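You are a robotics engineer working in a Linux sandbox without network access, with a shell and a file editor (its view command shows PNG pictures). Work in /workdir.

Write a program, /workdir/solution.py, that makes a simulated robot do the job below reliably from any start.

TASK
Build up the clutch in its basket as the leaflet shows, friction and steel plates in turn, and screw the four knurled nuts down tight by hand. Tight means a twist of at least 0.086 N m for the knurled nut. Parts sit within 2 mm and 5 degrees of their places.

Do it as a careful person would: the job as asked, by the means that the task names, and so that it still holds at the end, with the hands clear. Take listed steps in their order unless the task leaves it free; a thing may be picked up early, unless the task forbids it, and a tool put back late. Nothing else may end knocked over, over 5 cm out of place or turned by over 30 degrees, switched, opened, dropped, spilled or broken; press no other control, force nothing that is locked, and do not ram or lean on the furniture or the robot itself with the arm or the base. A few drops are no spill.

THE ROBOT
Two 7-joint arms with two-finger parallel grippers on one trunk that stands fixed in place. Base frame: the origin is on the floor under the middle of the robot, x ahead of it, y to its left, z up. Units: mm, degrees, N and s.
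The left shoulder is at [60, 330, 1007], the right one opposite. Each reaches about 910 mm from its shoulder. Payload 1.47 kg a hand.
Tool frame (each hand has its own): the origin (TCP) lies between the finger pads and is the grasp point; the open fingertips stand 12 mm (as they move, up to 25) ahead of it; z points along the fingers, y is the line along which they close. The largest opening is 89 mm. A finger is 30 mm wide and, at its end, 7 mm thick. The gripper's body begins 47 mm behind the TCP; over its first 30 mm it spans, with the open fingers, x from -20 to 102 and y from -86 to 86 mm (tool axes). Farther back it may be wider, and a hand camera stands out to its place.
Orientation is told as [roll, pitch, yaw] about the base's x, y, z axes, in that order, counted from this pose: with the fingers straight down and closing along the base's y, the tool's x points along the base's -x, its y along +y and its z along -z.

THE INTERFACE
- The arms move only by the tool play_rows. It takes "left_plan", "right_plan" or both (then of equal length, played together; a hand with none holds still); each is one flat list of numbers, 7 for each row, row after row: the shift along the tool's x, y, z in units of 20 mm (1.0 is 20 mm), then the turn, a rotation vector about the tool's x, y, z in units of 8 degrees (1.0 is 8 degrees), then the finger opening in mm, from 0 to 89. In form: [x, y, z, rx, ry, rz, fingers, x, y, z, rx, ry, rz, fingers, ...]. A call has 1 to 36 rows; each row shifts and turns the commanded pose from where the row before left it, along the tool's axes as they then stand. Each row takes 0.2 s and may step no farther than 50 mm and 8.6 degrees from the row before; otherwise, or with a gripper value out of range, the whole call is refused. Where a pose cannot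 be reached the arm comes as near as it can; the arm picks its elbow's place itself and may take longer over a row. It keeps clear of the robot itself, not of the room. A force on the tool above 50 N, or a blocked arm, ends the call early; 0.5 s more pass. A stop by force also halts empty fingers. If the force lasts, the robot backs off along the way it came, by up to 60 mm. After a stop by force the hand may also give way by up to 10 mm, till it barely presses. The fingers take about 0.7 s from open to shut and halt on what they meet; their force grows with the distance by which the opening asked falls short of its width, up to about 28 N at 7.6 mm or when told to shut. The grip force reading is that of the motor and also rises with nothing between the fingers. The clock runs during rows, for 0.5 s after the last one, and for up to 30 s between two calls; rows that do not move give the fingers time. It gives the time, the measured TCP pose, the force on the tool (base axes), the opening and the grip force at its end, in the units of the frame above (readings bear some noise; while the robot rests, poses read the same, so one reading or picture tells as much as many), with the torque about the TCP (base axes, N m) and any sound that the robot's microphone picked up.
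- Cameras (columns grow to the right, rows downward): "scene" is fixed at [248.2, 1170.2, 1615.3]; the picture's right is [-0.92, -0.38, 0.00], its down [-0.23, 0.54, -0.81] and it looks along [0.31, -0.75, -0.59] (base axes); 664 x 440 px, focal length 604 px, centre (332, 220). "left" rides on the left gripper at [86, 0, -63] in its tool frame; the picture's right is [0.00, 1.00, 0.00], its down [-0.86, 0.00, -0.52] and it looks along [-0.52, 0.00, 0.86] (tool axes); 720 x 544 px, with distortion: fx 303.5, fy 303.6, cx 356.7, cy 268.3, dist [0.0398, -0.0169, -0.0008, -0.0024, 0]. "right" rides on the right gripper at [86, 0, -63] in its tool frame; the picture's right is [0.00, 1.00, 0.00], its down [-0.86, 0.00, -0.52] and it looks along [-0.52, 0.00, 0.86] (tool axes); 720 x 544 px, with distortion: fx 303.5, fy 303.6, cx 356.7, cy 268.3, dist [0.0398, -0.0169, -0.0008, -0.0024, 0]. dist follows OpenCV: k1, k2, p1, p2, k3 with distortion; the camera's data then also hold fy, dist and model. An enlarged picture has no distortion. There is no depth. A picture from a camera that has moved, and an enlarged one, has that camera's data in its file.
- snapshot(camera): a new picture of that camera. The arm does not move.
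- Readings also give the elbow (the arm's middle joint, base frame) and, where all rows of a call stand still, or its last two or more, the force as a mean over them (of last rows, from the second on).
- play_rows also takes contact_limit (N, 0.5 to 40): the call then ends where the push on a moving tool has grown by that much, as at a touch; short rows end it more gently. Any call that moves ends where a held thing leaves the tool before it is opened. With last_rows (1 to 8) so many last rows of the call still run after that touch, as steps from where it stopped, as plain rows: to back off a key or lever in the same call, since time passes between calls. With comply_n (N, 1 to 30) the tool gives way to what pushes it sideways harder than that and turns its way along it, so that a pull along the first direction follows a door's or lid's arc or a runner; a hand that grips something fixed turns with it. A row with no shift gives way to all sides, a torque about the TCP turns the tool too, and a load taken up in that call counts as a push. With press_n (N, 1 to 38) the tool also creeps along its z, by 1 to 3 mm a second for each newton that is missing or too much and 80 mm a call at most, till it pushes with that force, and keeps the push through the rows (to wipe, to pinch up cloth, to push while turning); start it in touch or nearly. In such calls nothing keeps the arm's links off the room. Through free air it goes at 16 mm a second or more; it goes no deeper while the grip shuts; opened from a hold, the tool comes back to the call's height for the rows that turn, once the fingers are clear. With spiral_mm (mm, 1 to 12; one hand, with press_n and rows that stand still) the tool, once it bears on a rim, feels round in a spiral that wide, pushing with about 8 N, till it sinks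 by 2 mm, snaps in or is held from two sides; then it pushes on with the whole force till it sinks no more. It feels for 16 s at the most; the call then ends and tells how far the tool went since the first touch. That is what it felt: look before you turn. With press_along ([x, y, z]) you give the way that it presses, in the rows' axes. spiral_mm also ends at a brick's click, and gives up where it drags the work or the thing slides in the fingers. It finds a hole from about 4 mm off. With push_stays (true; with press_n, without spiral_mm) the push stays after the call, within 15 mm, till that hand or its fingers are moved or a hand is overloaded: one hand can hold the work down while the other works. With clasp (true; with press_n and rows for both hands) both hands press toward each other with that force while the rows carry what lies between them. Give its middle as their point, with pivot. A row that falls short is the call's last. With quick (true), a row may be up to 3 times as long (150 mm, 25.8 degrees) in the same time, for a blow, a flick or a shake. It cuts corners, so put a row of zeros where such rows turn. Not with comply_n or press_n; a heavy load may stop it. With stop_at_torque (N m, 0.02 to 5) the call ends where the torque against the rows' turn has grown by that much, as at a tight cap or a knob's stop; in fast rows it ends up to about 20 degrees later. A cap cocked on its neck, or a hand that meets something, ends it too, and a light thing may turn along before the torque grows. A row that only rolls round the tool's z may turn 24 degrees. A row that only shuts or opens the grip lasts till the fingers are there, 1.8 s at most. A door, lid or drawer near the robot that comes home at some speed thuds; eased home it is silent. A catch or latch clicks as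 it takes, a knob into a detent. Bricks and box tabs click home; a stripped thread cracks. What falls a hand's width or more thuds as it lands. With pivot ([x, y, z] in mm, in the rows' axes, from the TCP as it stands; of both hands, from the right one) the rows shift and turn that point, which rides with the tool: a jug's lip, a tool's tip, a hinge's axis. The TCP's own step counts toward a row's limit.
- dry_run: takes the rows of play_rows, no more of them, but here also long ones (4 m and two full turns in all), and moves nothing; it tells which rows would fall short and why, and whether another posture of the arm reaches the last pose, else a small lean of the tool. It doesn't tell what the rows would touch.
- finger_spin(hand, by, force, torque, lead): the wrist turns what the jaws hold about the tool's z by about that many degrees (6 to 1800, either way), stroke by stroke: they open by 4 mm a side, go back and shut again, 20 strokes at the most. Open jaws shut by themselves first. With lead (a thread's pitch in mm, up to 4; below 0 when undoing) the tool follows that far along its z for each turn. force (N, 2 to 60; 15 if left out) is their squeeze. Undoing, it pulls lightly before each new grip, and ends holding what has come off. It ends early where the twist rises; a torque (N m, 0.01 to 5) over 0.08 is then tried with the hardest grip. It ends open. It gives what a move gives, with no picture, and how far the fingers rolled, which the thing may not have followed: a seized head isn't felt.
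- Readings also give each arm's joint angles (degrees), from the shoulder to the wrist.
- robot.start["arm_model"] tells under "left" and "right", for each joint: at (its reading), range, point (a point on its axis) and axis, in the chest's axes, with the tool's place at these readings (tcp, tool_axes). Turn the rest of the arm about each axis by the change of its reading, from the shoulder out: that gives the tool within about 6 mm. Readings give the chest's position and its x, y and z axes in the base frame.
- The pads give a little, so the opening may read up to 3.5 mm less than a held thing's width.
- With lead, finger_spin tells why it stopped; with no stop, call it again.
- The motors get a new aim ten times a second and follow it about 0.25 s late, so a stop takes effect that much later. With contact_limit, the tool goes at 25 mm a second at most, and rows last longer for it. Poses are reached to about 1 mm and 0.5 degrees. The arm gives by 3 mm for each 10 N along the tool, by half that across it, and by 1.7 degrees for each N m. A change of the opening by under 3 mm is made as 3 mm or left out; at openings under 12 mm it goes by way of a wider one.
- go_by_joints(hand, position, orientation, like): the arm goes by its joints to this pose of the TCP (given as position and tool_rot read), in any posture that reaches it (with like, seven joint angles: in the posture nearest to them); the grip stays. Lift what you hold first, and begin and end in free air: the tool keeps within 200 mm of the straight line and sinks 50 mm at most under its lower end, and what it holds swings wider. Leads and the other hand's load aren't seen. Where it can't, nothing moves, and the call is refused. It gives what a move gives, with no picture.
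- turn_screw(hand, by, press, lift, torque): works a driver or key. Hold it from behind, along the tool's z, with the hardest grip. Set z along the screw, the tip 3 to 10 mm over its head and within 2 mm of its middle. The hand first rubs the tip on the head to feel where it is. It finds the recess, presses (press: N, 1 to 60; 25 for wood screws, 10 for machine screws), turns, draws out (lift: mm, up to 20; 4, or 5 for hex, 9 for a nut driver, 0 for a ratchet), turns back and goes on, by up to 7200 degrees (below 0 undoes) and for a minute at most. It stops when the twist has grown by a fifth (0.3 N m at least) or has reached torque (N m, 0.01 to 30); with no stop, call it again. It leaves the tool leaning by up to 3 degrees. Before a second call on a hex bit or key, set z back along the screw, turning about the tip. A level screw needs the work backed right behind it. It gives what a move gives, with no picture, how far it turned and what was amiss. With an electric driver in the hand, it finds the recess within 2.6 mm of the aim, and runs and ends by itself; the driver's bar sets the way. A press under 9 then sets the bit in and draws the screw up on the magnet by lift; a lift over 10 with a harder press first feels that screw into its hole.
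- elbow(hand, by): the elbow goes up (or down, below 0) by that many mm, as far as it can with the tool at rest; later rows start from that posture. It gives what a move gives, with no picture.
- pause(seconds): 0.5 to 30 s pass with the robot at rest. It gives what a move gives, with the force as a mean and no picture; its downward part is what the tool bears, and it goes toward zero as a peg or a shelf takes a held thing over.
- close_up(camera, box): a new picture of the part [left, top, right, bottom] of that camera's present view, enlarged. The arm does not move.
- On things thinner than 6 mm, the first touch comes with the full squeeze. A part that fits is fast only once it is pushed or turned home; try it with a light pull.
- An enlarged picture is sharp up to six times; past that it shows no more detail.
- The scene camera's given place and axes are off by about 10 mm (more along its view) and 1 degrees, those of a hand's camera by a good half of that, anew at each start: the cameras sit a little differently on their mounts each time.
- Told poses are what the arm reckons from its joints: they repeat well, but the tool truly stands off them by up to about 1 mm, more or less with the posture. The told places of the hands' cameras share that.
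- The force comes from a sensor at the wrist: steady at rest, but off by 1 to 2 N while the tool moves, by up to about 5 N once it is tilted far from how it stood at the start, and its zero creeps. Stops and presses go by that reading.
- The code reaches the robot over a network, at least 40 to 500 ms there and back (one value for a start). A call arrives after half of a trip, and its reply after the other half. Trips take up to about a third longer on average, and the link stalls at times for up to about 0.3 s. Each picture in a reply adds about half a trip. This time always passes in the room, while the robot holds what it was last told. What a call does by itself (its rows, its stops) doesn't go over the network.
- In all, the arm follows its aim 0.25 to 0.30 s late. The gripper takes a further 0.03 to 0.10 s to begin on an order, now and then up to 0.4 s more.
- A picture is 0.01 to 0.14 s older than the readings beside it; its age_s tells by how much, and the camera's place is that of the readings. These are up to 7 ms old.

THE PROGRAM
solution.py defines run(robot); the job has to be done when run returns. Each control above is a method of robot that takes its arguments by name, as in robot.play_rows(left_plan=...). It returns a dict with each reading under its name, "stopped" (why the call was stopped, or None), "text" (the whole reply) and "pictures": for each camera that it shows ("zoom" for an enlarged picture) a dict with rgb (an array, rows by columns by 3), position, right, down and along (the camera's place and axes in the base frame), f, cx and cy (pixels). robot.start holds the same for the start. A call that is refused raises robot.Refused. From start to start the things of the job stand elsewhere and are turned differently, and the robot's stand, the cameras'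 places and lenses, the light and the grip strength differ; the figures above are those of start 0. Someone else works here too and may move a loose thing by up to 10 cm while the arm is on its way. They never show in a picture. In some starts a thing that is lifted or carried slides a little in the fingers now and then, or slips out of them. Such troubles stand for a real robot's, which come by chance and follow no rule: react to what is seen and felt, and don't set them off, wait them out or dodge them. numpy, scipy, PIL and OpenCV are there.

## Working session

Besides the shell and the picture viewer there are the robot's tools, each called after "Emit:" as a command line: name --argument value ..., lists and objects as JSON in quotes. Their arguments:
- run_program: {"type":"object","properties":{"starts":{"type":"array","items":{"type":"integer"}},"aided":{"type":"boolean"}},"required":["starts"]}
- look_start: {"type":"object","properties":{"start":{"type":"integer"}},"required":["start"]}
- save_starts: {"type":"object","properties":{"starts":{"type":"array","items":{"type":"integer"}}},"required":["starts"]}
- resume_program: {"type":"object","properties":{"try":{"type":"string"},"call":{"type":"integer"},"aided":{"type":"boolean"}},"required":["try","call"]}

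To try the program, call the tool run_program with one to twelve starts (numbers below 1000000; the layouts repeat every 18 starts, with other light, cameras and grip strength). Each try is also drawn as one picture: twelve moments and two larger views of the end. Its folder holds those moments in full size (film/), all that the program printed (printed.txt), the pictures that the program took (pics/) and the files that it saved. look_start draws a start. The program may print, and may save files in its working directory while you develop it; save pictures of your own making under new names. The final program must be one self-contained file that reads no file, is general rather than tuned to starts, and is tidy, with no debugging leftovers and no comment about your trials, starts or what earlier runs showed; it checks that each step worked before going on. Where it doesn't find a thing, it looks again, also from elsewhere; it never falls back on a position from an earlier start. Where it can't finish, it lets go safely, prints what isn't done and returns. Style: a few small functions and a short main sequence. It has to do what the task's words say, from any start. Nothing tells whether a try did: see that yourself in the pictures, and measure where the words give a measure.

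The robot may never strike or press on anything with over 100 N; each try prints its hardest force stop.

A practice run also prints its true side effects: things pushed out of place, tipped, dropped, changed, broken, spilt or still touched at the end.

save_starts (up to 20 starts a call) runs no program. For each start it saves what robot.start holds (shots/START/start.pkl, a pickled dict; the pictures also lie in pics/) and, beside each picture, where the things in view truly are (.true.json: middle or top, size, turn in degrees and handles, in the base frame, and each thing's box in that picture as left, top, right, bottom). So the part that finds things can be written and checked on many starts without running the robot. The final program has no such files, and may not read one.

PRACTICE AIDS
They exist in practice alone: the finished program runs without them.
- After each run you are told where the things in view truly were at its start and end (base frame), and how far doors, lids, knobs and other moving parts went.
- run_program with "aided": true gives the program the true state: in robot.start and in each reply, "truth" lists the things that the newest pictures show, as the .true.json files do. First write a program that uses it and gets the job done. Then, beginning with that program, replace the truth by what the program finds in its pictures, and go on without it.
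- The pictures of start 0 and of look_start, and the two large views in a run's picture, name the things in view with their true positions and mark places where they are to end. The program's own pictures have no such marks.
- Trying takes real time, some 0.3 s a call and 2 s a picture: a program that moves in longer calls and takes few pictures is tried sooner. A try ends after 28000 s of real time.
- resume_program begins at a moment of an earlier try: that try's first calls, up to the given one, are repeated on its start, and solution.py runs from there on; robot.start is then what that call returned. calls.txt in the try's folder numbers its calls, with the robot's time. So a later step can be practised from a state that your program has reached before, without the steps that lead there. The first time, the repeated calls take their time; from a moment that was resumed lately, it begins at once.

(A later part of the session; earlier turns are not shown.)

```bash
cd /workdir; cat src/c_arm.py; cat dev/build.py; cat dev/debug.py
```

```text
# ---------------------------------------------------------------- an arm

CAMERA = shift(86, 0, -63) @ shift(ry=-31.2) @ shift(rz=90)   # in the tool's frame
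TIP = 24.3                                                    # the nearly shut fingertips, ahead of the TCP
FINGER = (((0, 0, 0), (15, 6.3, 38)), ((0, 6.3, 7.5), (7, 12.3, 45)))   # pad and backing, from the tip


def finger_gap(tool, opening, points):
    """The least distance between the fingers and the points."""
    q = (points - tool[:3, 3]) @ tool[:3, :3]
    q = np.c_[abs(q[:, 0]), abs(q[:, 1]) - opening / 2, TIP - q[:, 2]]
    return min(norm(np.maximum(0, np.maximum(low - q, q - high)), axis=1).min() for low, high in FINGER)


def lowest_tip(tool):
    return tool[2, 3] + TIP * tool[2, 2] - 15 * abs(tool[2, 0]) - 15 * abs(tool[2, 1])


def straight(start, end, step=40.):
    """Poses on the way from start to end, one for each row."""
    way = between(start, end)
    rows = int(np.ceil(max(1, norm(way[:3]) / step, norm(way[3:]) / 8)))
    return [start @ shift(*way * i / rows) for i in range(1, rows + 1)]


class Arm:
    def __init__(self, robot, side):
        self.robot, self.side, self.reading = robot, side, robot.start
        self.sign = 1 if side == 'left' else -1
        self.shoulder = np.add(robot.start['chest position'], (60, 330 * self.sign, 0))
        self.aim, self.opening, self.mount = self.pose, 89., np.eye(4)

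    def read(self, name):
        return np.array(self.reading[f'{self.side}_{name}'])

    @property
    def pose(self):
        pose = shift(*self.read('position'))
        pose[:3, :3] = Rotation.from_euler('xyz', self.read('tool_rot'), degrees=True).as_matrix() * [-1, 1, -1]
        return pose

    def bearing(self, pose):
        """The heading from the shoulder to a pose."""
        x, y = pose[:2, 3] - self.shoulder[:2]
        return np.degrees(np.arctan2(y, x))

    def reaches(self, tool):
        """Whether the wrist, 247 mm behind the TCP and 76 mm off its axis, can get there."""
        axis = tool[:3, 2]
        wrist = tool[:3, 3] - 247 * axis - self.shoulder
        aside = wrist - (wrist @ axis) * axis
        return norm(wrist - 76 * aside / norm(aside)) < 643 and abs(yaw_of(tool)) < 115

    def play(self, steps, **options):
        """Run (pose, opening) rows.  Tells whether they were stopped on the way."""
        for first in range(0, len(steps), 36):
            plan, aims = [], [self.aim]
            for pose, self.opening in steps[first:first + 36]:
                row = between(aims[-1], pose)
                row = np.r_[row[:3].round(1), row[3:].round(2)]
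                plan += [*(row / [20, 20, 20, 8, 8, 8]).tolist(), float(self.opening)]
                aims.append(aims[-1] @ shift(*row))
            self.reading, self.aim = self.robot.play_rows(**{f'{self.side}_plan': plan}, **options), aims[-1]
            if self.reading['stopped']:
                here = self.pose
                passed = [a @ shift(*between(a, b) * t) for a, b in zip(aims, aims[1:]) for t in np.linspace(0, 1, 11)]
                nearest = min(passed, key=lambda pose: norm(between(pose, here)))
                self.aim = nearest if norm(between(nearest, here)) < 3 else here
                return True
        return False

    def rows(self, *poses, opening=None, step=40., rest=2):
        way = [self.aim]
        for pose in poses:
            way += straight(way[-1], pose, step)
        return [(pose, self.opening if opening is None else opening) for pose in way[1:] + way[-1:] * rest]

    def go(self, *poses, **how):
        if self.play(self.rows(*poses, **how)):
            raise Trouble(f'the {self.side} arm was stopped on its way')

    def travel(self, pose, floor, **how):
        """Go up to the floor's height if the fingers are lower, across, and then down to the pose."""
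        start, end = (raised(p, max(0, floor - lowest_tip(p))) for p in (self.aim, pose))
        self.go(*[p for p, q in ((start, self.aim), (end, pose)) if p[2, 3] > q[2, 3] + .5], pose, **how)

    def settle(self, pose, within=.5):
        """Go to the pose and take out what the arm stands off it."""
        for _ in range(4):
            self.go(pose, rest=3)
            if apart(self.pose, pose) < within:
                return
            self.aim = self.aim @ shift(*.6 * between(self.aim, self.pose))

    def lower(self, depth, limit=4.):
        """Go down gently until something is felt.  Tells how far short of the depth it stopped."""
        goal = raised(self.aim, -depth)
        self.play(self.rows(goal, step=5.), contact_limit=limit)
        return self.pose[2, 3] - goal[2, 3]

    def jaws(self, opening):
        self.play(self.rows(opening=opening, rest=3))
        return self.read('gripper_width')

    def look(self, point, size):
        """An enlarged picture round the point, size mm high there."""
        camera = self.pose @ CAMERA @ self.mount
        q = (inv(camera) @ np.r_[point[:3], 1])[:3]
        half = min(152 * size / q[2], 270) * np.array([1.32, 1])
        centre = np.clip((357, 268) + 303.5 * q[:2] / q[2], half, (720, 544) - half)
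        box = np.r_[centre - half, centre + half].tolist()
        return View(self.robot.close_up(camera=self.side, box=box)['pictures']['zoom'], self.mount)

    def unfold(self):
        """Turn the hand until its camera is on the far side, and stand by."""
        self.go(hand_pose((520, 320 * self.sign, 1050), -95 * self.sign, 0), rest=0)
        self.stand_by()

    def stand_by(self):
        self.travel(hand_pose((520, 370 * self.sign, 1000), 0, 0), 900, rest=0)
import sys,base64,argparse,pickle
p=argparse.ArgumentParser(); p.add_argument('--stop'); p.add_argument('--resume'); p.add_argument('--truth',action='store_true'); p.add_argument('--clean',action='store_true'); p.add_argument('--extra'); a=p.parse_args()
s=''.join(open(f'/workdir/src/{n}.py').read() for n in ('a_geo','b_see','c_arm','d_job'))
if not a.clean:
    r=base64.b64encode(open(a.resume,'rb').read()) if a.resume else None
    if r: print('resume at call',pickle.load(open(a.resume,'rb'))['calls'])
    s+=f'\n\nSTOP={a.stop!r}; TRUTH={a.truth}; RESUME={r!r}\n'+open('/workdir/dev/debug.py').read()
    if a.extra: s+=open(a.extra).read()
compile(s,'solution.py','exec'); open('/workdir/solution.py','w').write(s)


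# ======================= development instrumentation =======================
import pickle, time, traceback, base64
np.set_printoptions(precision=2, suppress=True, linewidth=200)
LOG = open('log.txt', 'w'); STATE = dict(n=0, clock=0, calls=0, t0=time.time(), robot=None, work=None)
def log(*a): print(f"[{STATE['calls']:4d} {STATE['clock']:6.1f}]", *a, file=LOG, flush=True)
def v6(M):
    return np.r_[M[:3, 3], yaw_of(M), tilt_of(M) if M[2, 2] > 0 else 180 - tilt_of(M)]
class Spy:
    def __init__(s, r): s._r = r; s.start = r.start; s.Refused = r.Refused
    def __getattr__(s, k):
        f = getattr(s._r, k)
        def g(**kw):
            r = f(**kw); STATE['calls'] += 1; STATE['clock'] = r.get('clock', STATE['clock'])
            if r.get('stopped'): log('   STOP', str(r['stopped'])[:150])
            t = r.get('text', '')
            for line in t.split('\n'):
                if any(w in line.lower() for w in ('sound', 'heard', 'short', 'thud', 'click', 'crack')): log('   TEXT', line[:200])
            return r
        return g
_look = Arm.look
def look(s, point, size):
    v = _look(s, point, size); STATE['n'] += 1; v.n = STATE['n']
    cv2.imwrite(f'v{v.n:03d}.jpg', v.rgb[:, :, ::-1], [cv2.IMWRITE_JPEG_QUALITY, 95])
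    pickle.dump(dict(told=v.told, pose=v.pose, focal=v.focal, centre=v.centre, tool=s.pose, width=s.read('gripper_width')), open(f'v{v.n:03d}.pkl', 'wb'))
    STATE['view'] = v
    return v
Arm.look = look
def draw(v, part, poses):
    im = v.rgb[:, :, ::-1].copy()
    for p in poses:
        for u in v.pixels(placed(part.edges, p)[:, :3]): cv2.circle(im, tuple(np.clip(u * 16, -1e5, 1e5).astype(int).tolist()), 12, (0, 0, 255), -1, cv2.LINE_AA, 4)
    cv2.imwrite(f'd{v.n:03d}.jpg', im)
_fit = fit
def fit(view, part, guess, spread):
    p, s = _fit(view, part, guess, spread); STATE.setdefault('scores', []).append(round(float(s), 2)); return p, s
_spot = spot
def spot(view, part, guess, reach, *a, **k):
    STATE['scores'] = []; r = _spot(view, part, guess, reach, *a, **k)
    if reach < 100: draw(view, part, r); log(f'  spot v{view.n}', part.name, [v6(p) for p in r[:2]], 'off', between(guess, r[0])[:3] if r else '', sorted(STATE['scores'])[::-1][:3])
    else: log(f'  spot v{view.n}', part.name, [p[:3, 3].round().astype(int).tolist() for p in r])
    return r
TRUE = {'hub': 'clutch hub', 'lifter': 'clutch lifter', 'spring': 'clutch spring', 'nut': 'knurled nut'}
def truth(arm, part, pose):
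    if 'truth' not in STATE['robot'].start or not TRUTH: return ''
    t = [t for t in STATE['robot'].snapshot(camera=arm.side).get('truth', []) if t['name'] == TRUE.get(part.name, part.name)]
    if not t: return 'truth none'
    t = min(t, key=lambda t: norm(np.array(t['centre']) - pose[:3, 3]))
    return f"truth {t['centre']} yaw {t['yaw']} tilt {t['tilt']}"
_in_hand = in_hand
def in_hand(arm, part, grasp):
    STATE['scores'] = []
    try:
        g = _in_hand(arm, part, grasp)
    except Trouble:
        log('  in_hand FAILED', STATE['n'], STATE['scores'], 'w', arm.read('gripper_width'), truth(arm, part, arm.pose)); raise
    p = arm.pose @ inv(g); q = arm.pose @ inv(grasp); draw(STATE['view'], part, [p])
    d = np.r_[(inv(arm.pose) @ p)[:3, 3] - (inv(arm.pose) @ q)[:3, 3], tilt_of(inv(q) @ p), wrap(yaw_of(inv(q) @ p), part.period) if part.period else 0]
    log(f"  in_hand v{STATE['n']}", part.name, v6(p), 'moved(tool)', d, STATE['scores'], 'w', arm.read('gripper_width'), truth(arm, part, p))
    return g
def wrap_method(name):
    f = getattr(Arm, name)
    def g(s, *a, **k):
        r = f(s, *a, **k)
        log('  ', s.side[0], name, [round(float(x), 1) for x in a if np.ndim(x) == 0], '->', None if r is None else np.round(r, 1), v6(s.pose), 'err', s.pose[:3, 3] - s.aim[:3, 3], 'F', s.read('force'), 'w', s.read('gripper_width'), s.read('grip_force'))
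        return r
    setattr(Arm, name, g)
for _n in ('lower', 'jaws', 'settle'): wrap_method(_n)
def wrap_function(name, show):
    f = globals()[name]
    def g(*a, **k):
        r = f(*a, **k); log('  ', name, *show(r, *a)); return r
    globals()[name] = g
wrap_function('find_mount', lambda r, *a: (between(np.eye(4), r[0]), v6(r[1]), round(r[2], 2)))
wrap_function('twist_held', lambda r, *a: (round(r, 3),))
wrap_function('turn_nut', lambda r, arm, *a: (r, 'F', arm.read('force'), 'M', arm.read('moment'), 'w', arm.read('gripper_width'), 'err', arm.pose[:3, 3] - arm.aim[:3, 3]))
wrap_function('stroke_for', lambda r, *a: (r[0], r[1][[0, -1]]))
_steps = steps
def steps(work):
    STATE['work'] = work; skip = RESUME is not None
    if skip:
        d = pickle.loads(base64.b64decode(RESUME))
        for k, v in d['work'].items(): setattr(work, k, v)
        work.loose = {p: d['loose'].get(p.name, []) for p in LOOSE}
        for a in (work.left, work.right):
            for k, v in d[a.side].items(): setattr(a, k, v)
        work.busy = getattr(work, d['busy'])
    for item in _steps(work):
        if skip and item[0] != d['name']: continue
        skip = False
        if item[0] == STOP: print('stopped before', STOP); return
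        log('==', item[0], f"real {time.time() - STATE['t0']:.0f}")
        if work.busy:
            pickle.dump(dict(name=item[0], calls=STATE['calls'], work={k: v for k, v in vars(work).items() if k not in ('left', 'right', 'loose', 'busy')}, loose={p.name: v for p, v in work.loose.items()}, busy=work.busy.side,
                         **{a.side: dict(aim=a.aim, opening=a.opening, mount=a.mount) for a in (work.left, work.right)}), open('state_' + item[0].split(' (')[0].replace(' ', '_') + '.pkl', 'wb'))
        yield item
_Trouble_init = Trouble.__init__
def _ti(s, *a): _Trouble_init(s, *a); log('!! TROUBLE', *a)
Trouble.__init__ = _ti
_run = run
def run(robot):
    STATE['robot'] = robot = Spy(robot)
    try: _run(robot)
    except Exception: log(traceback.format_exc()); print(traceback.format_exc()[-400:])
    log('end', f"real {time.time() - STATE['t0']:.0f}")
```

```bash
cd /workdir; cat src/d_job.py; ls runs
```

```text
# ---------------------------------------------------------------- finding the parts

PLATES = (FRICTION, STEEL, FRICTION, STEEL, FRICTION, STEEL, FRICTION)
LOOSE = (HUB, FRICTION, STEEL, PRESSURE, SPRING, NUT, LIFTER)
EYE, CARRY = 235, 112    # heights above the bench: the camera's for a look, and a safe one for a load
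STATIONS = (('right', 690, -170), ('left', 690, 430), ('left', 690, 130))


class Work:
    """The arms and what is known of the bench."""

    def __init__(self, robot):
        self.left, self.right = Arm(robot, 'left'), Arm(robot, 'right')
        self.bench = 740.    # a first guess at its height; measured along with the cameras
        self.loose = {}      # for each kind of part, where such parts were last seen
        self.basket = self.hub = None
        self.handover = None   # a vacated place on the rack that both arms reach, and the heading for it
        self.busy = None

    def use(self, arm):
        """Send the other arm out of the way."""
        if self.busy not in (None, arm):
            self.busy.stand_by()
        self.busy = arm
        return arm

    def look_down(self, arm, point, size, heading=0., lean=15., height=EYE, opening=None):
        """A picture from straight above the point."""
        tool = hand_pose((*point[:2], self.bench + height), heading, lean) @ shift(*-CAMERA[:3, 3])
        self.use(arm).travel(tool, self.bench + CARRY, opening=opening, rest=3)
        return arm.look(point, size)

    def overview(self, station):
        side, x, y = station
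        middle = shift(x, y, self.bench)
        return self.look_down(getattr(self, side), middle[:3, 3], 420, height=340, opening=89), middle


def calibrate(work, station, part):
    """Find how the hand's camera sits, from views of one plate.  Tells the plate's height."""
    arm = getattr(work, station[0])
    for _ in range(3):
        view, middle = work.overview(station)
        plates = spot(view, part, raised(middle, part.rest), 200)
        if not plates:
            station = station[0], station[1] - 40, station[2] + 60 * arm.sign
            continue
        plate = min(plates, key=lambda pose: norm(pose[:3, 3] - arm.shoulder))
        views, poses = [], []
        for heading, lean, height, aside in ((0, 15, 200, 0), (-45, 15, 90, 0), (-45, 0, 130, -30), (0, 0, 90, 0),
                                             (45, 0, 130, 30), (45, 18, 90, 0), (0, 18, 90, -30)):
            arm.go(hand_pose(plate[:3, 3] + (0, aside, height), heading, lean), rest=3)
            view = arm.look(plate[:3, 3], 170)
            for pose in spot(view, part, plate, 30)[:1]:
                views.append(view)
                poses.append(pose)
        if len(views) >= 6:
            mount, plate, score = find_mount(views, poses, part)
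            if score > .7:
                arm.mount = mount
                return plate[2, 3]
    raise Trouble(f'the {arm.side} camera could not be set up on a {part.name}')


def survey(work):
    """Look over the whole bench and note where the parts lie."""
    seen = {part: [] for part in (BASKET, *LOOSE)}
    for station in STATIONS:
        view, middle = work.overview(station)
        for part, poses in seen.items():
            for pose in spot(view, part, raised(middle, part.rest), 220, LEVEL if part.period else RESTING, .5):
                if all(apart(pose, other) > 12 for other in poses):
                    poses.append(pose)
    if work.basket is None:
        if not seen[BASKET]:
            return
        work.basket = seen[BASKET][0]
    work.loose = {part: [pose for pose in seen[part] if apart(pose, work.basket) > 50] for part in LOOSE}
    small = work.loose[SPRING] + work.loose[NUT]
    work.loose[LIFTER] = [pose for pose in work.loose[LIFTER] if sum(apart(pose, p) < 70 for p in small) > 3]


def frame_size(part):
    return 170 if part.period else 60


def find(work, part):
    """A loose part's pose, seen just now from above, with the view and the arm that took it."""
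    for _ in range(3):
        places = work.loose.get(part, [])
        places.sort(key=lambda pose: norm(pose[:3, 3] - work.left.shoulder))
        while places:
            guess = places.pop(0)
            near = work.left.reaches(hand_pose(guess[:3, 3], work.left.bearing(guess), 8, TIP))
            arm = work.left if near or guess[1, 3] > 0 else work.right
            view = work.look_down(arm, guess[:3, 3], frame_size(part), opening=part.width + 8)
            poses = spot(view, part, guess, 15, LEVEL if part.period else RESTING)
            if poses:
                return poses[0], view, arm
        survey(work)
    raise Trouble(f'no {part.name} was found')


# ---------------------------------------------------------------- taking and carrying
# A grasp is the tool's pose in the frame of the part that it holds.

def turned_to(heading, part, pose, grasp):
    """The tool's pose for the part at this pose or a like one, headed as nearly as can be that way."""
    turn = wrap(heading - yaw_of(pose @ grasp))
    return pose @ shift(rz=part.period * round(turn / part.period) if part.period else turn) @ grasp


def wall_grips(part, pose, view, opening):
    """Tool poses that pinch a plate's ring where the bench below is clear, the best first."""
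    clutter = cv2.GaussianBlur(view.clutter(pose, 75), (0, 0), 2)
    middle, inner, outer = (45.3, 35, 56) if part is FRICTION else (42.5, 32, 55)
    radii = np.r_[np.linspace(middle - opening / 2 - 6, inner, 4), np.linspace(outer, middle + opening / 2 + 8, 4)]
    prints = np.array([(x, y, 0) for x in radii for y in (-19, -16, -8, 0, 8, 16, 19)])
    grips = []
    for direction in np.arange(22.5, 360, 45) if part is FRICTION else np.arange(0, 360, 3):
        x, y, _ = np.round(prints @ shift(rz=direction)[:3, :3].T).astype(int).T + 75
        for lean in range(8 if part is FRICTION else 2, 17, 2):
            depth = 2.5 + 23 * np.sin(np.radians(lean))
            depth = min(depth, 7.3) - 15 * np.sin(np.radians(lean))
            for heading in (90, -90):
                tool = pose @ shift(rz=direction) @ hand_pose((middle, 0, -depth), heading, lean, TIP)
                grips.append((clutter[y, x].mean() * 100 + lean + abs(tool[1, 3] - 160) / 30, tool))
    return [tool for _, tool in sorted(grips, key=lambda grip: grip[0])]


def grips(work, arm, part, pose, view, grasp, heading):
    """The tool poses from which the part may be taken, the best first, and the opening for them."""
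    if part in PLATES:
        return wall_grips(part, pose, view, 23), 23
    if arm is work.right:
        return [hand_pose(pose[:3, 3] + (0, 0, 13), 0, lean, TIP) for lean in (8, 12, 16)], 40
    opening = {HUB: 75, PRESSURE: 40}.get(part, part.width + 9)
    return [turned_to(arm.bearing(pose) if part.period else heading, part, pose, grasp)], opening


def take(work, part, grasp=None, heading=0.):
    """Bring a part of this kind into the left hand, by way of the right one if need be.  Tells the grasp."""
    pose, view, arm = find(work, part)
    tools, opening = grips(work, arm, part, pose, view, grasp, heading)
    tool = next((tool for tool in tools if arm.reaches(tool)), None)
    if tool is None:
        raise Trouble(f'the {part.name} lies out of reach')
    clear = STUD_TOP - 30 if part is HUB else 22
    arm.travel(raised(tool, clear), work.bench + CARRY, opening=opening, rest=1)
    if not part.period:
        arm.settle(raised(tool, clear), .8)
    if arm.lower(clear) > 3:
        raise Trouble(f'the fingers met something above the {part.name}')
    if abs(arm.jaws(0) - part.width) > 4:
        raise Trouble(f'the fingers did not close on the {part.name}')
    held = inv(pose) @ arm.pose
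    arm.go(raised(arm.aim, 20), step=8., rest=0)
    arm.go(raised(arm.aim, work.bench + CARRY - 20 - pose[2, 3]), step=25., rest=0)
    if arm is work.right:
        hand_over(work, part, held)
        return take(work, part, grasp, heading)
    if part is STEEL and work.handover is None:
        work.handover = shift(*pose[:3, 3]), yaw_of(tool)
    return held


def in_hand(arm, part, grasp):
    """The grasp as the camera sees it now."""
    guess = arm.pose @ inv(grasp)
    if abs(arm.read('gripper_width') - part.width) < 4:
        view = arm.look(guess @ part.middle, 150 if part.period else 50)
        spread = FREE if part.period else (.1, 2, 3, .5, 1, .01)
        starts = [guess] + (likely_poses(view, part, guess, 12)[:2] if part.period else [])
        pose, score = max((fit(view, part, start, spread) for start in starts), key=lambda result: result[1])
        if score > .35:
            return inv(pose) @ arm.pose
    raise Trouble(f'the {part.name} is no longer held as it was taken')


def carry(work, arm, part, grasp, goal, height):
    """Hold the part that high over its goal, wherever it now sits in the fingers.  Tells the grasp."""
    arm.travel(raised(goal @ grasp, work.bench + CARRY - goal[2, 3]), 0, step=30.)
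    grasp = in_hand(arm, part, grasp)
    arm.settle(raised(goal @ grasp, height), .8 if part in PLATES else .5)
    return grasp


def hand_over(work, part, grasp):
    """Lay what the right hand holds on the vacated place of the rack, for the left hand."""
    if work.handover is None:
        raise Trouble(f'there is no place to hand the {part.name} over')
    arm, (place, heading) = work.right, work.handover
    goal = place @ shift(rz=wrap(heading - yaw_of(grasp)))
    carry(work, arm, part, grasp, goal, 10)
    arm.lower(13, 3)
    let_go(arm, part.width + 8)
    work.loose[part].append(goal)


def let_go(arm, opening):
    """Open the fingers and draw them up, with a feel for anything that comes along."""
    arm.jaws(opening)
    if arm.play(arm.rows(raised(arm.aim, 12), step=4., rest=0), contact_limit=8):
        raise Trouble('the fingers caught on something')


# ---------------------------------------------------------------- building up the clutch

def stud_tops(work):
    """Crosswise, a far one first."""
    tops = [work.hub @ shift(rz=angle) @ shift(25, 0, STUD_TOP) for angle in (45, 135, 225, 315)]
    far = int(np.argmax([norm(top[:3, 3] - work.left.shoulder) for top in tops]))
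    return [shift(*tops[(far + k) % 4][:3, 3]) for k in (0, 2, 1, 3)]


def look_in(work, part, guess, spread, heading=None):
    """The part's pose in the clutch, from above; None if it is not there."""
    heading = work.left.bearing(guess) if heading is None else heading
    view = work.look_down(work.left, (guess @ part.middle)[:3], frame_size(part) - 20, heading)
    poses = spot(view, part, guess, 5, spread, .35)
    return poses[0] if poses else None


def check_seated(work, part, seat, play):
    pose = look_in(work, part, seat, FREE if part.period else LEVEL)
    if pose is None:
        raise Trouble(f'the {part.name} is not in the clutch')
    if abs(pose[2, 3] - seat[2, 3]) > play or apart(pose, seat) > 3 or tilt_of(pose) > 2.5:
        raise Trouble(f'the {part.name} is not seated')
    return pose


def fit_hub(work):
    arm = work.left
    work.basket = look_in(work, BASKET, work.basket, LEVEL, -45)
    grasp = take(work, HUB, hand_pose((0, 0, 46), 45, 12, 7))
    goal = turned_to(arm.bearing(work.basket), HUB, work.basket, grasp) @ inv(grasp)
    carry(work, arm, HUB, grasp, goal, RIM + 5)
    arm.lower(RIM + 8, 6)
    let_go(arm, 66)
    hub = check_seated(work, HUB, work.basket, 2.5)
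    work.hub = shift(*hub[:3, 3], rz=yaw_of(hub))


def fit_plate(work, part, height):
    """Hold a plate by its ring just over the basket, in line with the slots or splines, and let it sink in."""
    arm = work.left
    seat = shift(*work.hub[:3, 3], rz=yaw_of(work.basket if part is FRICTION else work.hub))
    grasp = take(work, part)
    studs = placed(around(4, line((25, 0, 21), (25, 0, STUD_TOP), 30), start=45), work.hub)[:, :3]

    def merit(goal):
        tool = raised(goal, RIM + 5) @ grasp
        return arm.reaches(tool), min(finger_gap(tool, 20, studs), 4.5), -apart(tool, shift(*arm.shoulder))

    goal = max((seat @ shift(rz=turn) for turn in np.arange(0, 360, part.period)), key=merit)
    grasp = carry(work, arm, part, grasp, goal, STUD_TOP + 10)
    arm.lower(lowest_tip(arm.aim) - work.basket[2, 3] - RIM - 1.5)
    let_go(arm, arm.read('gripper_width') + 5)
    check_seated(work, part, raised(seat, height), 2)


def fit_lifter(work):
    arm, seat = work.left, raised(work.hub, 6)
    heading = yaw_of(turned_to(arm.bearing(seat), HUB, seat, hand_pose((0, 0, 0), 45, 0)))
    grasp = take(work, LIFTER, hand_pose((0, 0, 20), 0, 8, TIP) @ shift(-10.5), heading)
    goal = turned_to(heading, LIFTER, seat, grasp) @ inv(grasp)
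    carry(work, arm, LIFTER, grasp, goal, 22)
    arm.lower(24)
    let_go(arm, 21)
    check_seated(work, LIFTER, seat, 7)


def fit_pressure_plate(work):
    arm, seat = work.left, raised(work.hub, 21.5)
    grasp = take(work, PRESSURE, hand_pose((0, 0, 13), 45, 8, TIP) @ shift(-11))
    goal = turned_to(arm.bearing(seat), PRESSURE, seat, grasp) @ inv(grasp)
    carry(work, arm, PRESSURE, grasp, goal, STUD_TOP - 21.5 + 5)
    arm.lower(STUD_TOP - 21.5 + 7)
    let_go(arm, 29)
    check_seated(work, PRESSURE, seat, 2)


def find_stud(work, top, heading):
    pose = look_in(work, STUD, top, RESTING, heading)
    if pose is None:
        raise Trouble('a stud is not where it should be')
    return shift(*pose[:3, 3])


def fit_spring(work, top):
    arm, heading = work.left, work.left.bearing(top)
    top = find_stud(work, top, heading)
    seat = raised(top, 26.5 - STUD_TOP)
    grasp = take(work, SPRING, hand_pose((0, 0, 15), 0, 16, TIP), heading)
    goal = turned_to(heading, SPRING, seat, grasp) @ inv(grasp)
    carry(work, arm, SPRING, grasp, goal, STUD_TOP - 26.5 + 5)
    arm.lower(lowest_tip(arm.aim) - work.hub[2, 3] - KNOB - 2.5, 3)
    let_go(arm, 21)
    check_seated(work, SPRING, seat, 7)


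# ---------------------------------------------------------------- the nuts

PITCH = 1.     # mm a turn
TIGHT = .1     # N m, with a margin over what is asked


def stroke_for(arm, top):
    """The lean and the headings, clockwise, through which the hand can turn a nut on this stud."""
    for lean in range(4, 25, 2):
        for sweep in (119, 102, 85):
            headings = arm.bearing(top) + np.arange(sweep / 2, -sweep / 2 - 1, -8.5)
            if all(arm.reaches(hand_pose(top[:3, 3], heading, lean, TIP)) for heading in headings):
                return lean, headings
    raise Trouble('a stud is out of reach')


def turn_nut(arm, point, lean, headings, held=False):
    """One stroke about the upright axis through the point between the fingertips.  Tells where it then is."""
    sink = np.outer(headings - headings[0], (0, 0, PITCH / 360))
    turn = [hand_pose(point + down, heading, lean, TIP) for heading, down in zip(headings, sink)]
    back = [] if held else [(arm.aim, 22)] * 2 + [(pose, 22) for pose in turn[-2::-1]] + [(turn[0], 0)] * 3
    if arm.play(back + [(pose, 0) for pose in turn[1:] + turn[-1:] * 2]):
        raise Trouble('the hand was stopped while turning a nut')
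    return point + sink[-1]


def twist_held(arm, point):
    """Open the fingers, and tell by how much the torque about the nut's axis falls."""
    def torque():
        return (arm.read('moment') + np.cross(arm.read('position') - point, arm.read('force')) / 1000)[2]

    before = torque()
    arm.jaws(22)
    return before - torque()


def tighten(arm, point, lean, headings, strokes):
    """Turn until two strokes end against the twist of a tight nut."""
    firm = 0
    for _ in range(strokes):
        point = turn_nut(arm, point, lean, headings)
        firm += twist_held(arm, point) > TIGHT
        if firm == 2:
            return let_go(arm, 22)
    raise Trouble('a nut does not come tight')


def fit_nut(work, top):
    arm = work.left
    lean, headings = stroke_for(arm, top)
    top = find_stud(work, top, headings[len(headings) // 2])
    grasp = take(work, NUT, hand_pose((0, 0, 6.5), 0, lean, TIP), headings[0])
    goal = turned_to(headings[0], NUT, top, grasp) @ inv(grasp)
    carry(work, arm, NUT, grasp, goal, 4)
    arm.lower(9, 3)
    point = turn_nut(arm, (arm.aim @ shift(z=TIP))[:3, 3], lean, headings, held=True)
    point[:2] = top[:2, 3]
    sweep = headings[0] - headings[-1]
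    for _ in range(int(3.5 * 360 / sweep)):
        point = turn_nut(arm, point, lean, headings)
    tighten(arm, point, lean, headings, int(3 * 360 / sweep))


def retighten(work, top):
    arm = work.left
    lean, headings = stroke_for(arm, top)
    nut = look_in(work, NUT, raised(top, -7.5), RESTING)
    if nut is None:
        raise Trouble('a nut is not on its stud')
    point = nut[:3, 3] + (0, 0, 6.5)
    arm.travel(hand_pose(point + (0, 0, 18), headings[-1], lean, TIP), work.bench + CARRY, opening=22)
    arm.lower(18)
    tighten(arm, point, lean, headings, 6)


# ---------------------------------------------------------------- the job

def prepare(work):
    work.right.unfold()
    work.left.unfold()
    work.bench = calibrate(work, STATIONS[1], FRICTION) - RAILS
    calibrate(work, STATIONS[0], STEEL)
    survey(work)


def steps(work):
    """The leaflet's steps in their order, each with its name."""
    yield 'finding the parts', prepare, ()
    yield 'the hub', fit_hub, ()
    height = 3.4
    for number, part in enumerate(PLATES, 1):
        yield f'plate {number} ({part.name})', fit_plate, (part, height)
        height += part.edges[:, 2].max()
    yield 'the lifter', fit_lifter, ()
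    yield 'the pressure plate', fit_pressure_plate, ()
    for name, step in (('spring', fit_spring), ('nut', fit_nut), ('final tightening', retighten)):
        for number, top in enumerate(stud_tops(work), 1):
            yield f'{name} {number}', step, (top,)


def run(robot):
    work = Work(robot)
    for name, step, arguments in steps(work):
        try:
            step(work, *arguments)
        except Trouble as trouble:
            print(f'Not done: {name} and all after it, because {trouble}.')
            break
    work.left.stand_by()
002_start1
003_start0
004_start0
005_start0
006_start0
007_start0
008_start0
009_start0
010_start0
011_start0
012_start0
013_start0
014_start0
015_start0
016_start0
017_start0
018_start0
019_start0
020_start0
021_start0
022_start0
022_start1
022_start10
022_start11
022_start2
022_start3
022_start4
022_start5
022_start6
022_start7
022_start8
022_start9
023_start1
023_start2
023_start3
023_start4
```

```bash
cd /workdir; cat runs/023_start2/log.txt | sed -n '/== the hub/,$p' | cut -c1-230; echo; cat runs/023_start3/log.txt | sed -n '/== plate 1/,$p' | cut -c1-230; ls runs/023_start2
```

```text
[  44   80.0] == the hub real 94
[  46   87.8]   spot v20 basket [array([783.91, 160.09, 776.55,  -0.47,   0.  ])] off [-0.84  0.56 -0.06] [0.91]
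[  48   91.0]   spot v21 hub [array([607.27, 218.27, 739.07,  17.65,   0.  ])] off [ 1.33 -0.66 -0.72] [0.84]
[  50   96.3]    l lower [28.0] -> -0.3 [606.  219.6 791.7 -27.1  11.8] err [-0.03  0.67 -0.25] F [-0.6 -0.1 -0.2] w 74.8 0.1
[  51   98.1]    l jaws [0.0] -> 56.1 [606.  219.4 791.9 -27.2  11.9] err [-0.03  0.47 -0.05] F [-1.  -0.3  0.4] w 56.1 23.5
[  56  103.9]   in_hand v22 hub [784.05 161.94 851.3   -0.21   0.49] moved(tool) [-0.94 -1.35 -0.64  0.36 -0.03] [0.69, 0.69] w 56.1 truth [785.0, 160.0, 881.0] yaw -90.0 tilt 0
[  57  106.8]    l settle [0.5] -> None [782.2 160.1 864.1 -45.1  12.2] err [-0.28  0.26  0.21] F [-0.6  0.  -2.3] w 56.1 23.8
[  58  109.6]    l lower [38.0, 6.0] -> 1.8 [782.8 161.2 827.7 -45.1  12.3] err [0.28 1.33 1.86] F [-0.3  0.1  1.8] w 56.1 23.6
[  59  111.3]    l jaws [66.0] -> 66.4 [782.  160.5 825.7 -45.   12.3] err [-0.52  0.63 -0.14] F [-0.5 -0.2  0.1] w 66.4 0.0
[  62  115.5]   spot v23 hub [array([783.72, 159.98, 774.85,  -0.19,   0.1 ])] off [-0.19 -0.11 -1.69] [0.83]
[  62  115.5] == plate 1 (friction plate) real 144
[  64  119.0]   spot v24 friction plate [array([617.3 , 361.46, 748.68,  21.97,   0.  ])] off [-0.45 -0.84  0.04] [0.94]
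[  66  123.8]    l lower [22.0] -> 0.0 [613.5 316.8 769.2  -0.4   8. ] err [0.07 0.59 0.04] F [-0.2 -0.2  0. ] w 22.4 0.0
[  67  125.4]    l jaws [0.0] -> 14.1 [613.5 316.9 769.3  -0.4   7.9] err [0.07 0.69 0.14] F [-0.2 -0.2  0.1] w 14.1 24.2
[  72  131.5]   in_hand v25 friction plate [785.11 162.41 851.58 -45.51   0.4 ] moved(tool) [-0.89 -2.04 -0.42  0.18 -0.28] [0.8, 0.8] w 14.1 truth [785.0, 162.0, 854.0] yaw -135.0 tilt 0
[  73  134.1]    l settle [0.8] -> None [739.7 144.9 862.9 -67.6   7.7] err [ 0.12  0.45 -0.13] F [-0.1 -0.2 -0.1] w 14.1 23.4
[  74  136.5]    l lower [28.8] -> -0.2 [740.  145.2 834.  -67.6   7.7] err [ 0.42  0.79 -0.17] F [-0.5 -0.1 -0.1] w 14.1 24.3
[  75  138.2]    l jaws [19.1] -> 18.7 [740.  145.2 834.  -67.5   7.7] err [ 0.42  0.79 -0.17] F [-0.5 -0.3  0. ] w 18.7 0.0
[  78  142.8]   spot v26 friction plate [] off  [0.27]
[  78  142.8] !! TROUBLE the friction plate is not in the clutch
[  79  146.0] end real 187

[  62   99.3] == plate 1 (friction plate) real 129
[  64  102.2]   spot v24 friction plate [array([611.75, 370.73, 747.89, -21.41,   0.  ])] off [ 0.11 -0.03  0.28] [0.89]
[  66  106.1]    l lower [22.0] -> -0.1 [608.7 325.9 768.3   1.    8.1] err [-0.52  0.5  -0.06] F [-0.2  0.   0.4] w 22.5 0.0
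[  67  107.5]    l jaws [0.0] -> 14.1 [608.7 326.  768.4   1.    8. ] err [-0.52  0.6   0.04] F [-0.4  0.2  0.5] w 14.1 20.8
[  72  113.1]   in_hand v25 friction plate [785.03 161.35 851.51 -90.18   0.64] moved(tool) [-1.45 -0.82 -0.34  0.43 -0.08] [0.78, 0.78] w 14.1 truth [786.0, 162.0, 854.0] yaw -135.0 tilt 1
[  73  114.8]    l settle [0.8] -> None [742.1 144.  862.9 -67.6   7.8] err [0.15 0.38 0.22] F [-0.1 -0.4 -0.1] w 14.1 21.3
[  74  117.0]    l lower [29.1] -> 0.0 [741.9 144.2 833.6 -67.6   7.8] err [-0.04  0.61 -0.03] F [-0.2  0.   0.1] w 14.1 20.8
[  75  118.4]    l jaws [19.1] -> 18.9 [741.9 144.1 833.7 -67.6   7.8] err [-0.04  0.51  0.07] F [ 0.  -0.4  0.2] w 18.9 0.1
[  78  122.6]   spot v26 friction plate [array([784.84, 158.84, 779.08,   0.03,   0.13])] off [ 0.04 -0.01  1.48] [0.84]
[  78  122.6] == plate 2 (steel plate) real 172
[  80  124.9]   spot v27 steel plate [] off  []
[  82  127.9]   spot v28 steel plate [array([654.62, -77.14, 747.48,  -2.06,   0.  ])] off [-2.98 -1.3  -0.96] [1.0]
[  84  132.3]    l lower [22.0] -> -0.1 [659.9 -35.  768.8  -7.9   2.1] err [ 0.15 -0.04 -0.12] F [-0.2  0.2  0. ] w 24.0 0.0
[  85  133.9]    l jaws [0.0] -> 15.9 [659.9 -34.9 768.8  -7.9   2.1] err [ 0.15  0.06 -0.12] F [-0.5  0.4  0. ] w 15.9 21.0
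[  90  139.9]   in_hand v29 steel plate [784.56 156.73 850.94  86.65   0.15] moved(tool) [-2.13  0.66 -0.39  0.05 -3.2 ] [0.77, 0.77] w 15.9 truth [784.0, 157.0, 853.0] yaw -3.0 tilt 0
[  92  143.1]    l settle [0.8] -> None [741.6  162.7  863.3   87.7    2.11] err [-0.09  0.37  0.05] F [-0.2 -0.1 -0.4] w 15.9 20.5
[  93  145.4]    l lower [30.9] -> 0.2 [741.9  162.1  832.5   87.7    2.11] err [ 0.24 -0.27  0.17] F [-0.4  0.1 -0.4] w 15.9 20.8
[  94  147.1]    l jaws [20.9] -> 20.7 [741.9  162.1  832.6   87.7    2.11] err [ 0.24 -0.27  0.27] F [-0.3  0.1  0.1] w 20.7 0.0
[  97  152.2]   spot v30 steel plate [array([784.  , 160.34, 789.07, -11.74,   2.15])] off [-0.81  1.5   8.47] [0.55]
[  97  152.2] !! TROUBLE the steel plate is not seated
[  98  154.8] end real 215
calls.txt
d002.jpg
d003.jpg
d004.jpg
d005.jpg
d006.jpg
d007.jpg
d008.jpg
d010.jpg
d011.jpg
d012.jpg
d013.jpg
d014.jpg
d015.jpg
d016.jpg
d020.jpg
d021.jpg
d022.jpg
d023.jpg
d024.jpg
d025.jpg
d026.jpg
film
film.png
log.txt
pics
printed.txt
solution.py
state_plate_1.pkl
state_the_hub.pkl
v001.jpg
v001.pkl
v002.jpg
v002.pkl
v003.jpg
v003.pkl
v004.jpg
v004.pkl
v005.jpg
v005.pkl
v006.jpg
v006.pkl
v007.jpg
v007.pkl
v008.jpg
v008.pkl
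v009.jpg
v009.pkl
v010.jpg
v010.pkl
v011.jpg
v011.pkl
v012.jpg
v012.pkl
v013.jpg
v013.pkl
v014.jpg
v014.pkl
v015.jpg
v015.pkl
v016.jpg
v016.pkl
v017.jpg
v017.pkl
v018.jpg
v018.pkl
v019.jpg
v019.pkl
v020.jpg
v020.pkl
v021.jpg
v021.pkl
v022.jpg
v022.pkl
v023.jpg
v023.pkl
v024.jpg
v024.pkl
v025.jpg
v025.pkl
v026.jpg
v026.pkl
```

View /workdir/start0/pics/000_scene.png

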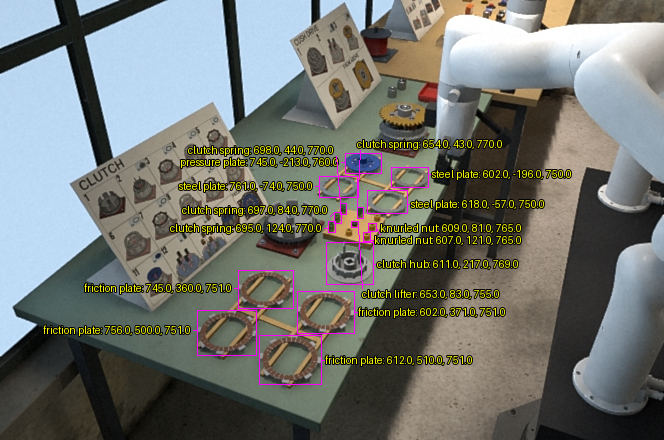

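```bash
cd /workdir; cat dev/sh2.py; python3 dev/sh2.py 2 023_start2/d025 023_start2/v026 023_start3/d029 023_start3/v030
```

```text
import sys,cv2,numpy as np,os,pickle
cols=int(sys.argv[1]); ims=[]
for n in sys.argv[2:]:
    if not n.startswith('dev'): n='runs/'+n
    if os.path.exists(f'{n}.png'): a=cv2.imread(f'{n}.png')
    elif os.path.exists(f'{n}.jpg'): a=cv2.imread(f'{n}.jpg')
    elif n.endswith(('.png','.jpg')): a=cv2.imread(n)
    else:
        r=pickle.load(open(f'{n}.pkl','rb')); p=r['pictures']; a=(p.get('zoom') or list(p.values())[0])['rgb'][:,:,::-1]
    im=np.zeros((546,720,3),np.uint8); a=a[:546,:720]; im[:a.shape[0],:a.shape[1]]=a
    cv2.putText(im,n[5:],(5,20),0,.7,(0,0,255),2); ims.append(im)
while len(ims)%cols: ims.append(ims[0]*0)
im=np.vstack([np.hstack(ims[i:i+cols]) for i in range(0,len(ims),cols)])
if im.shape[1]>1700: im=cv2.resize(im,None,fx=1700/im.shape[1],fy=1700/im.shape[1],interpolation=cv2.INTER_AREA)
cv2.imwrite('dev/show.png',im)
```

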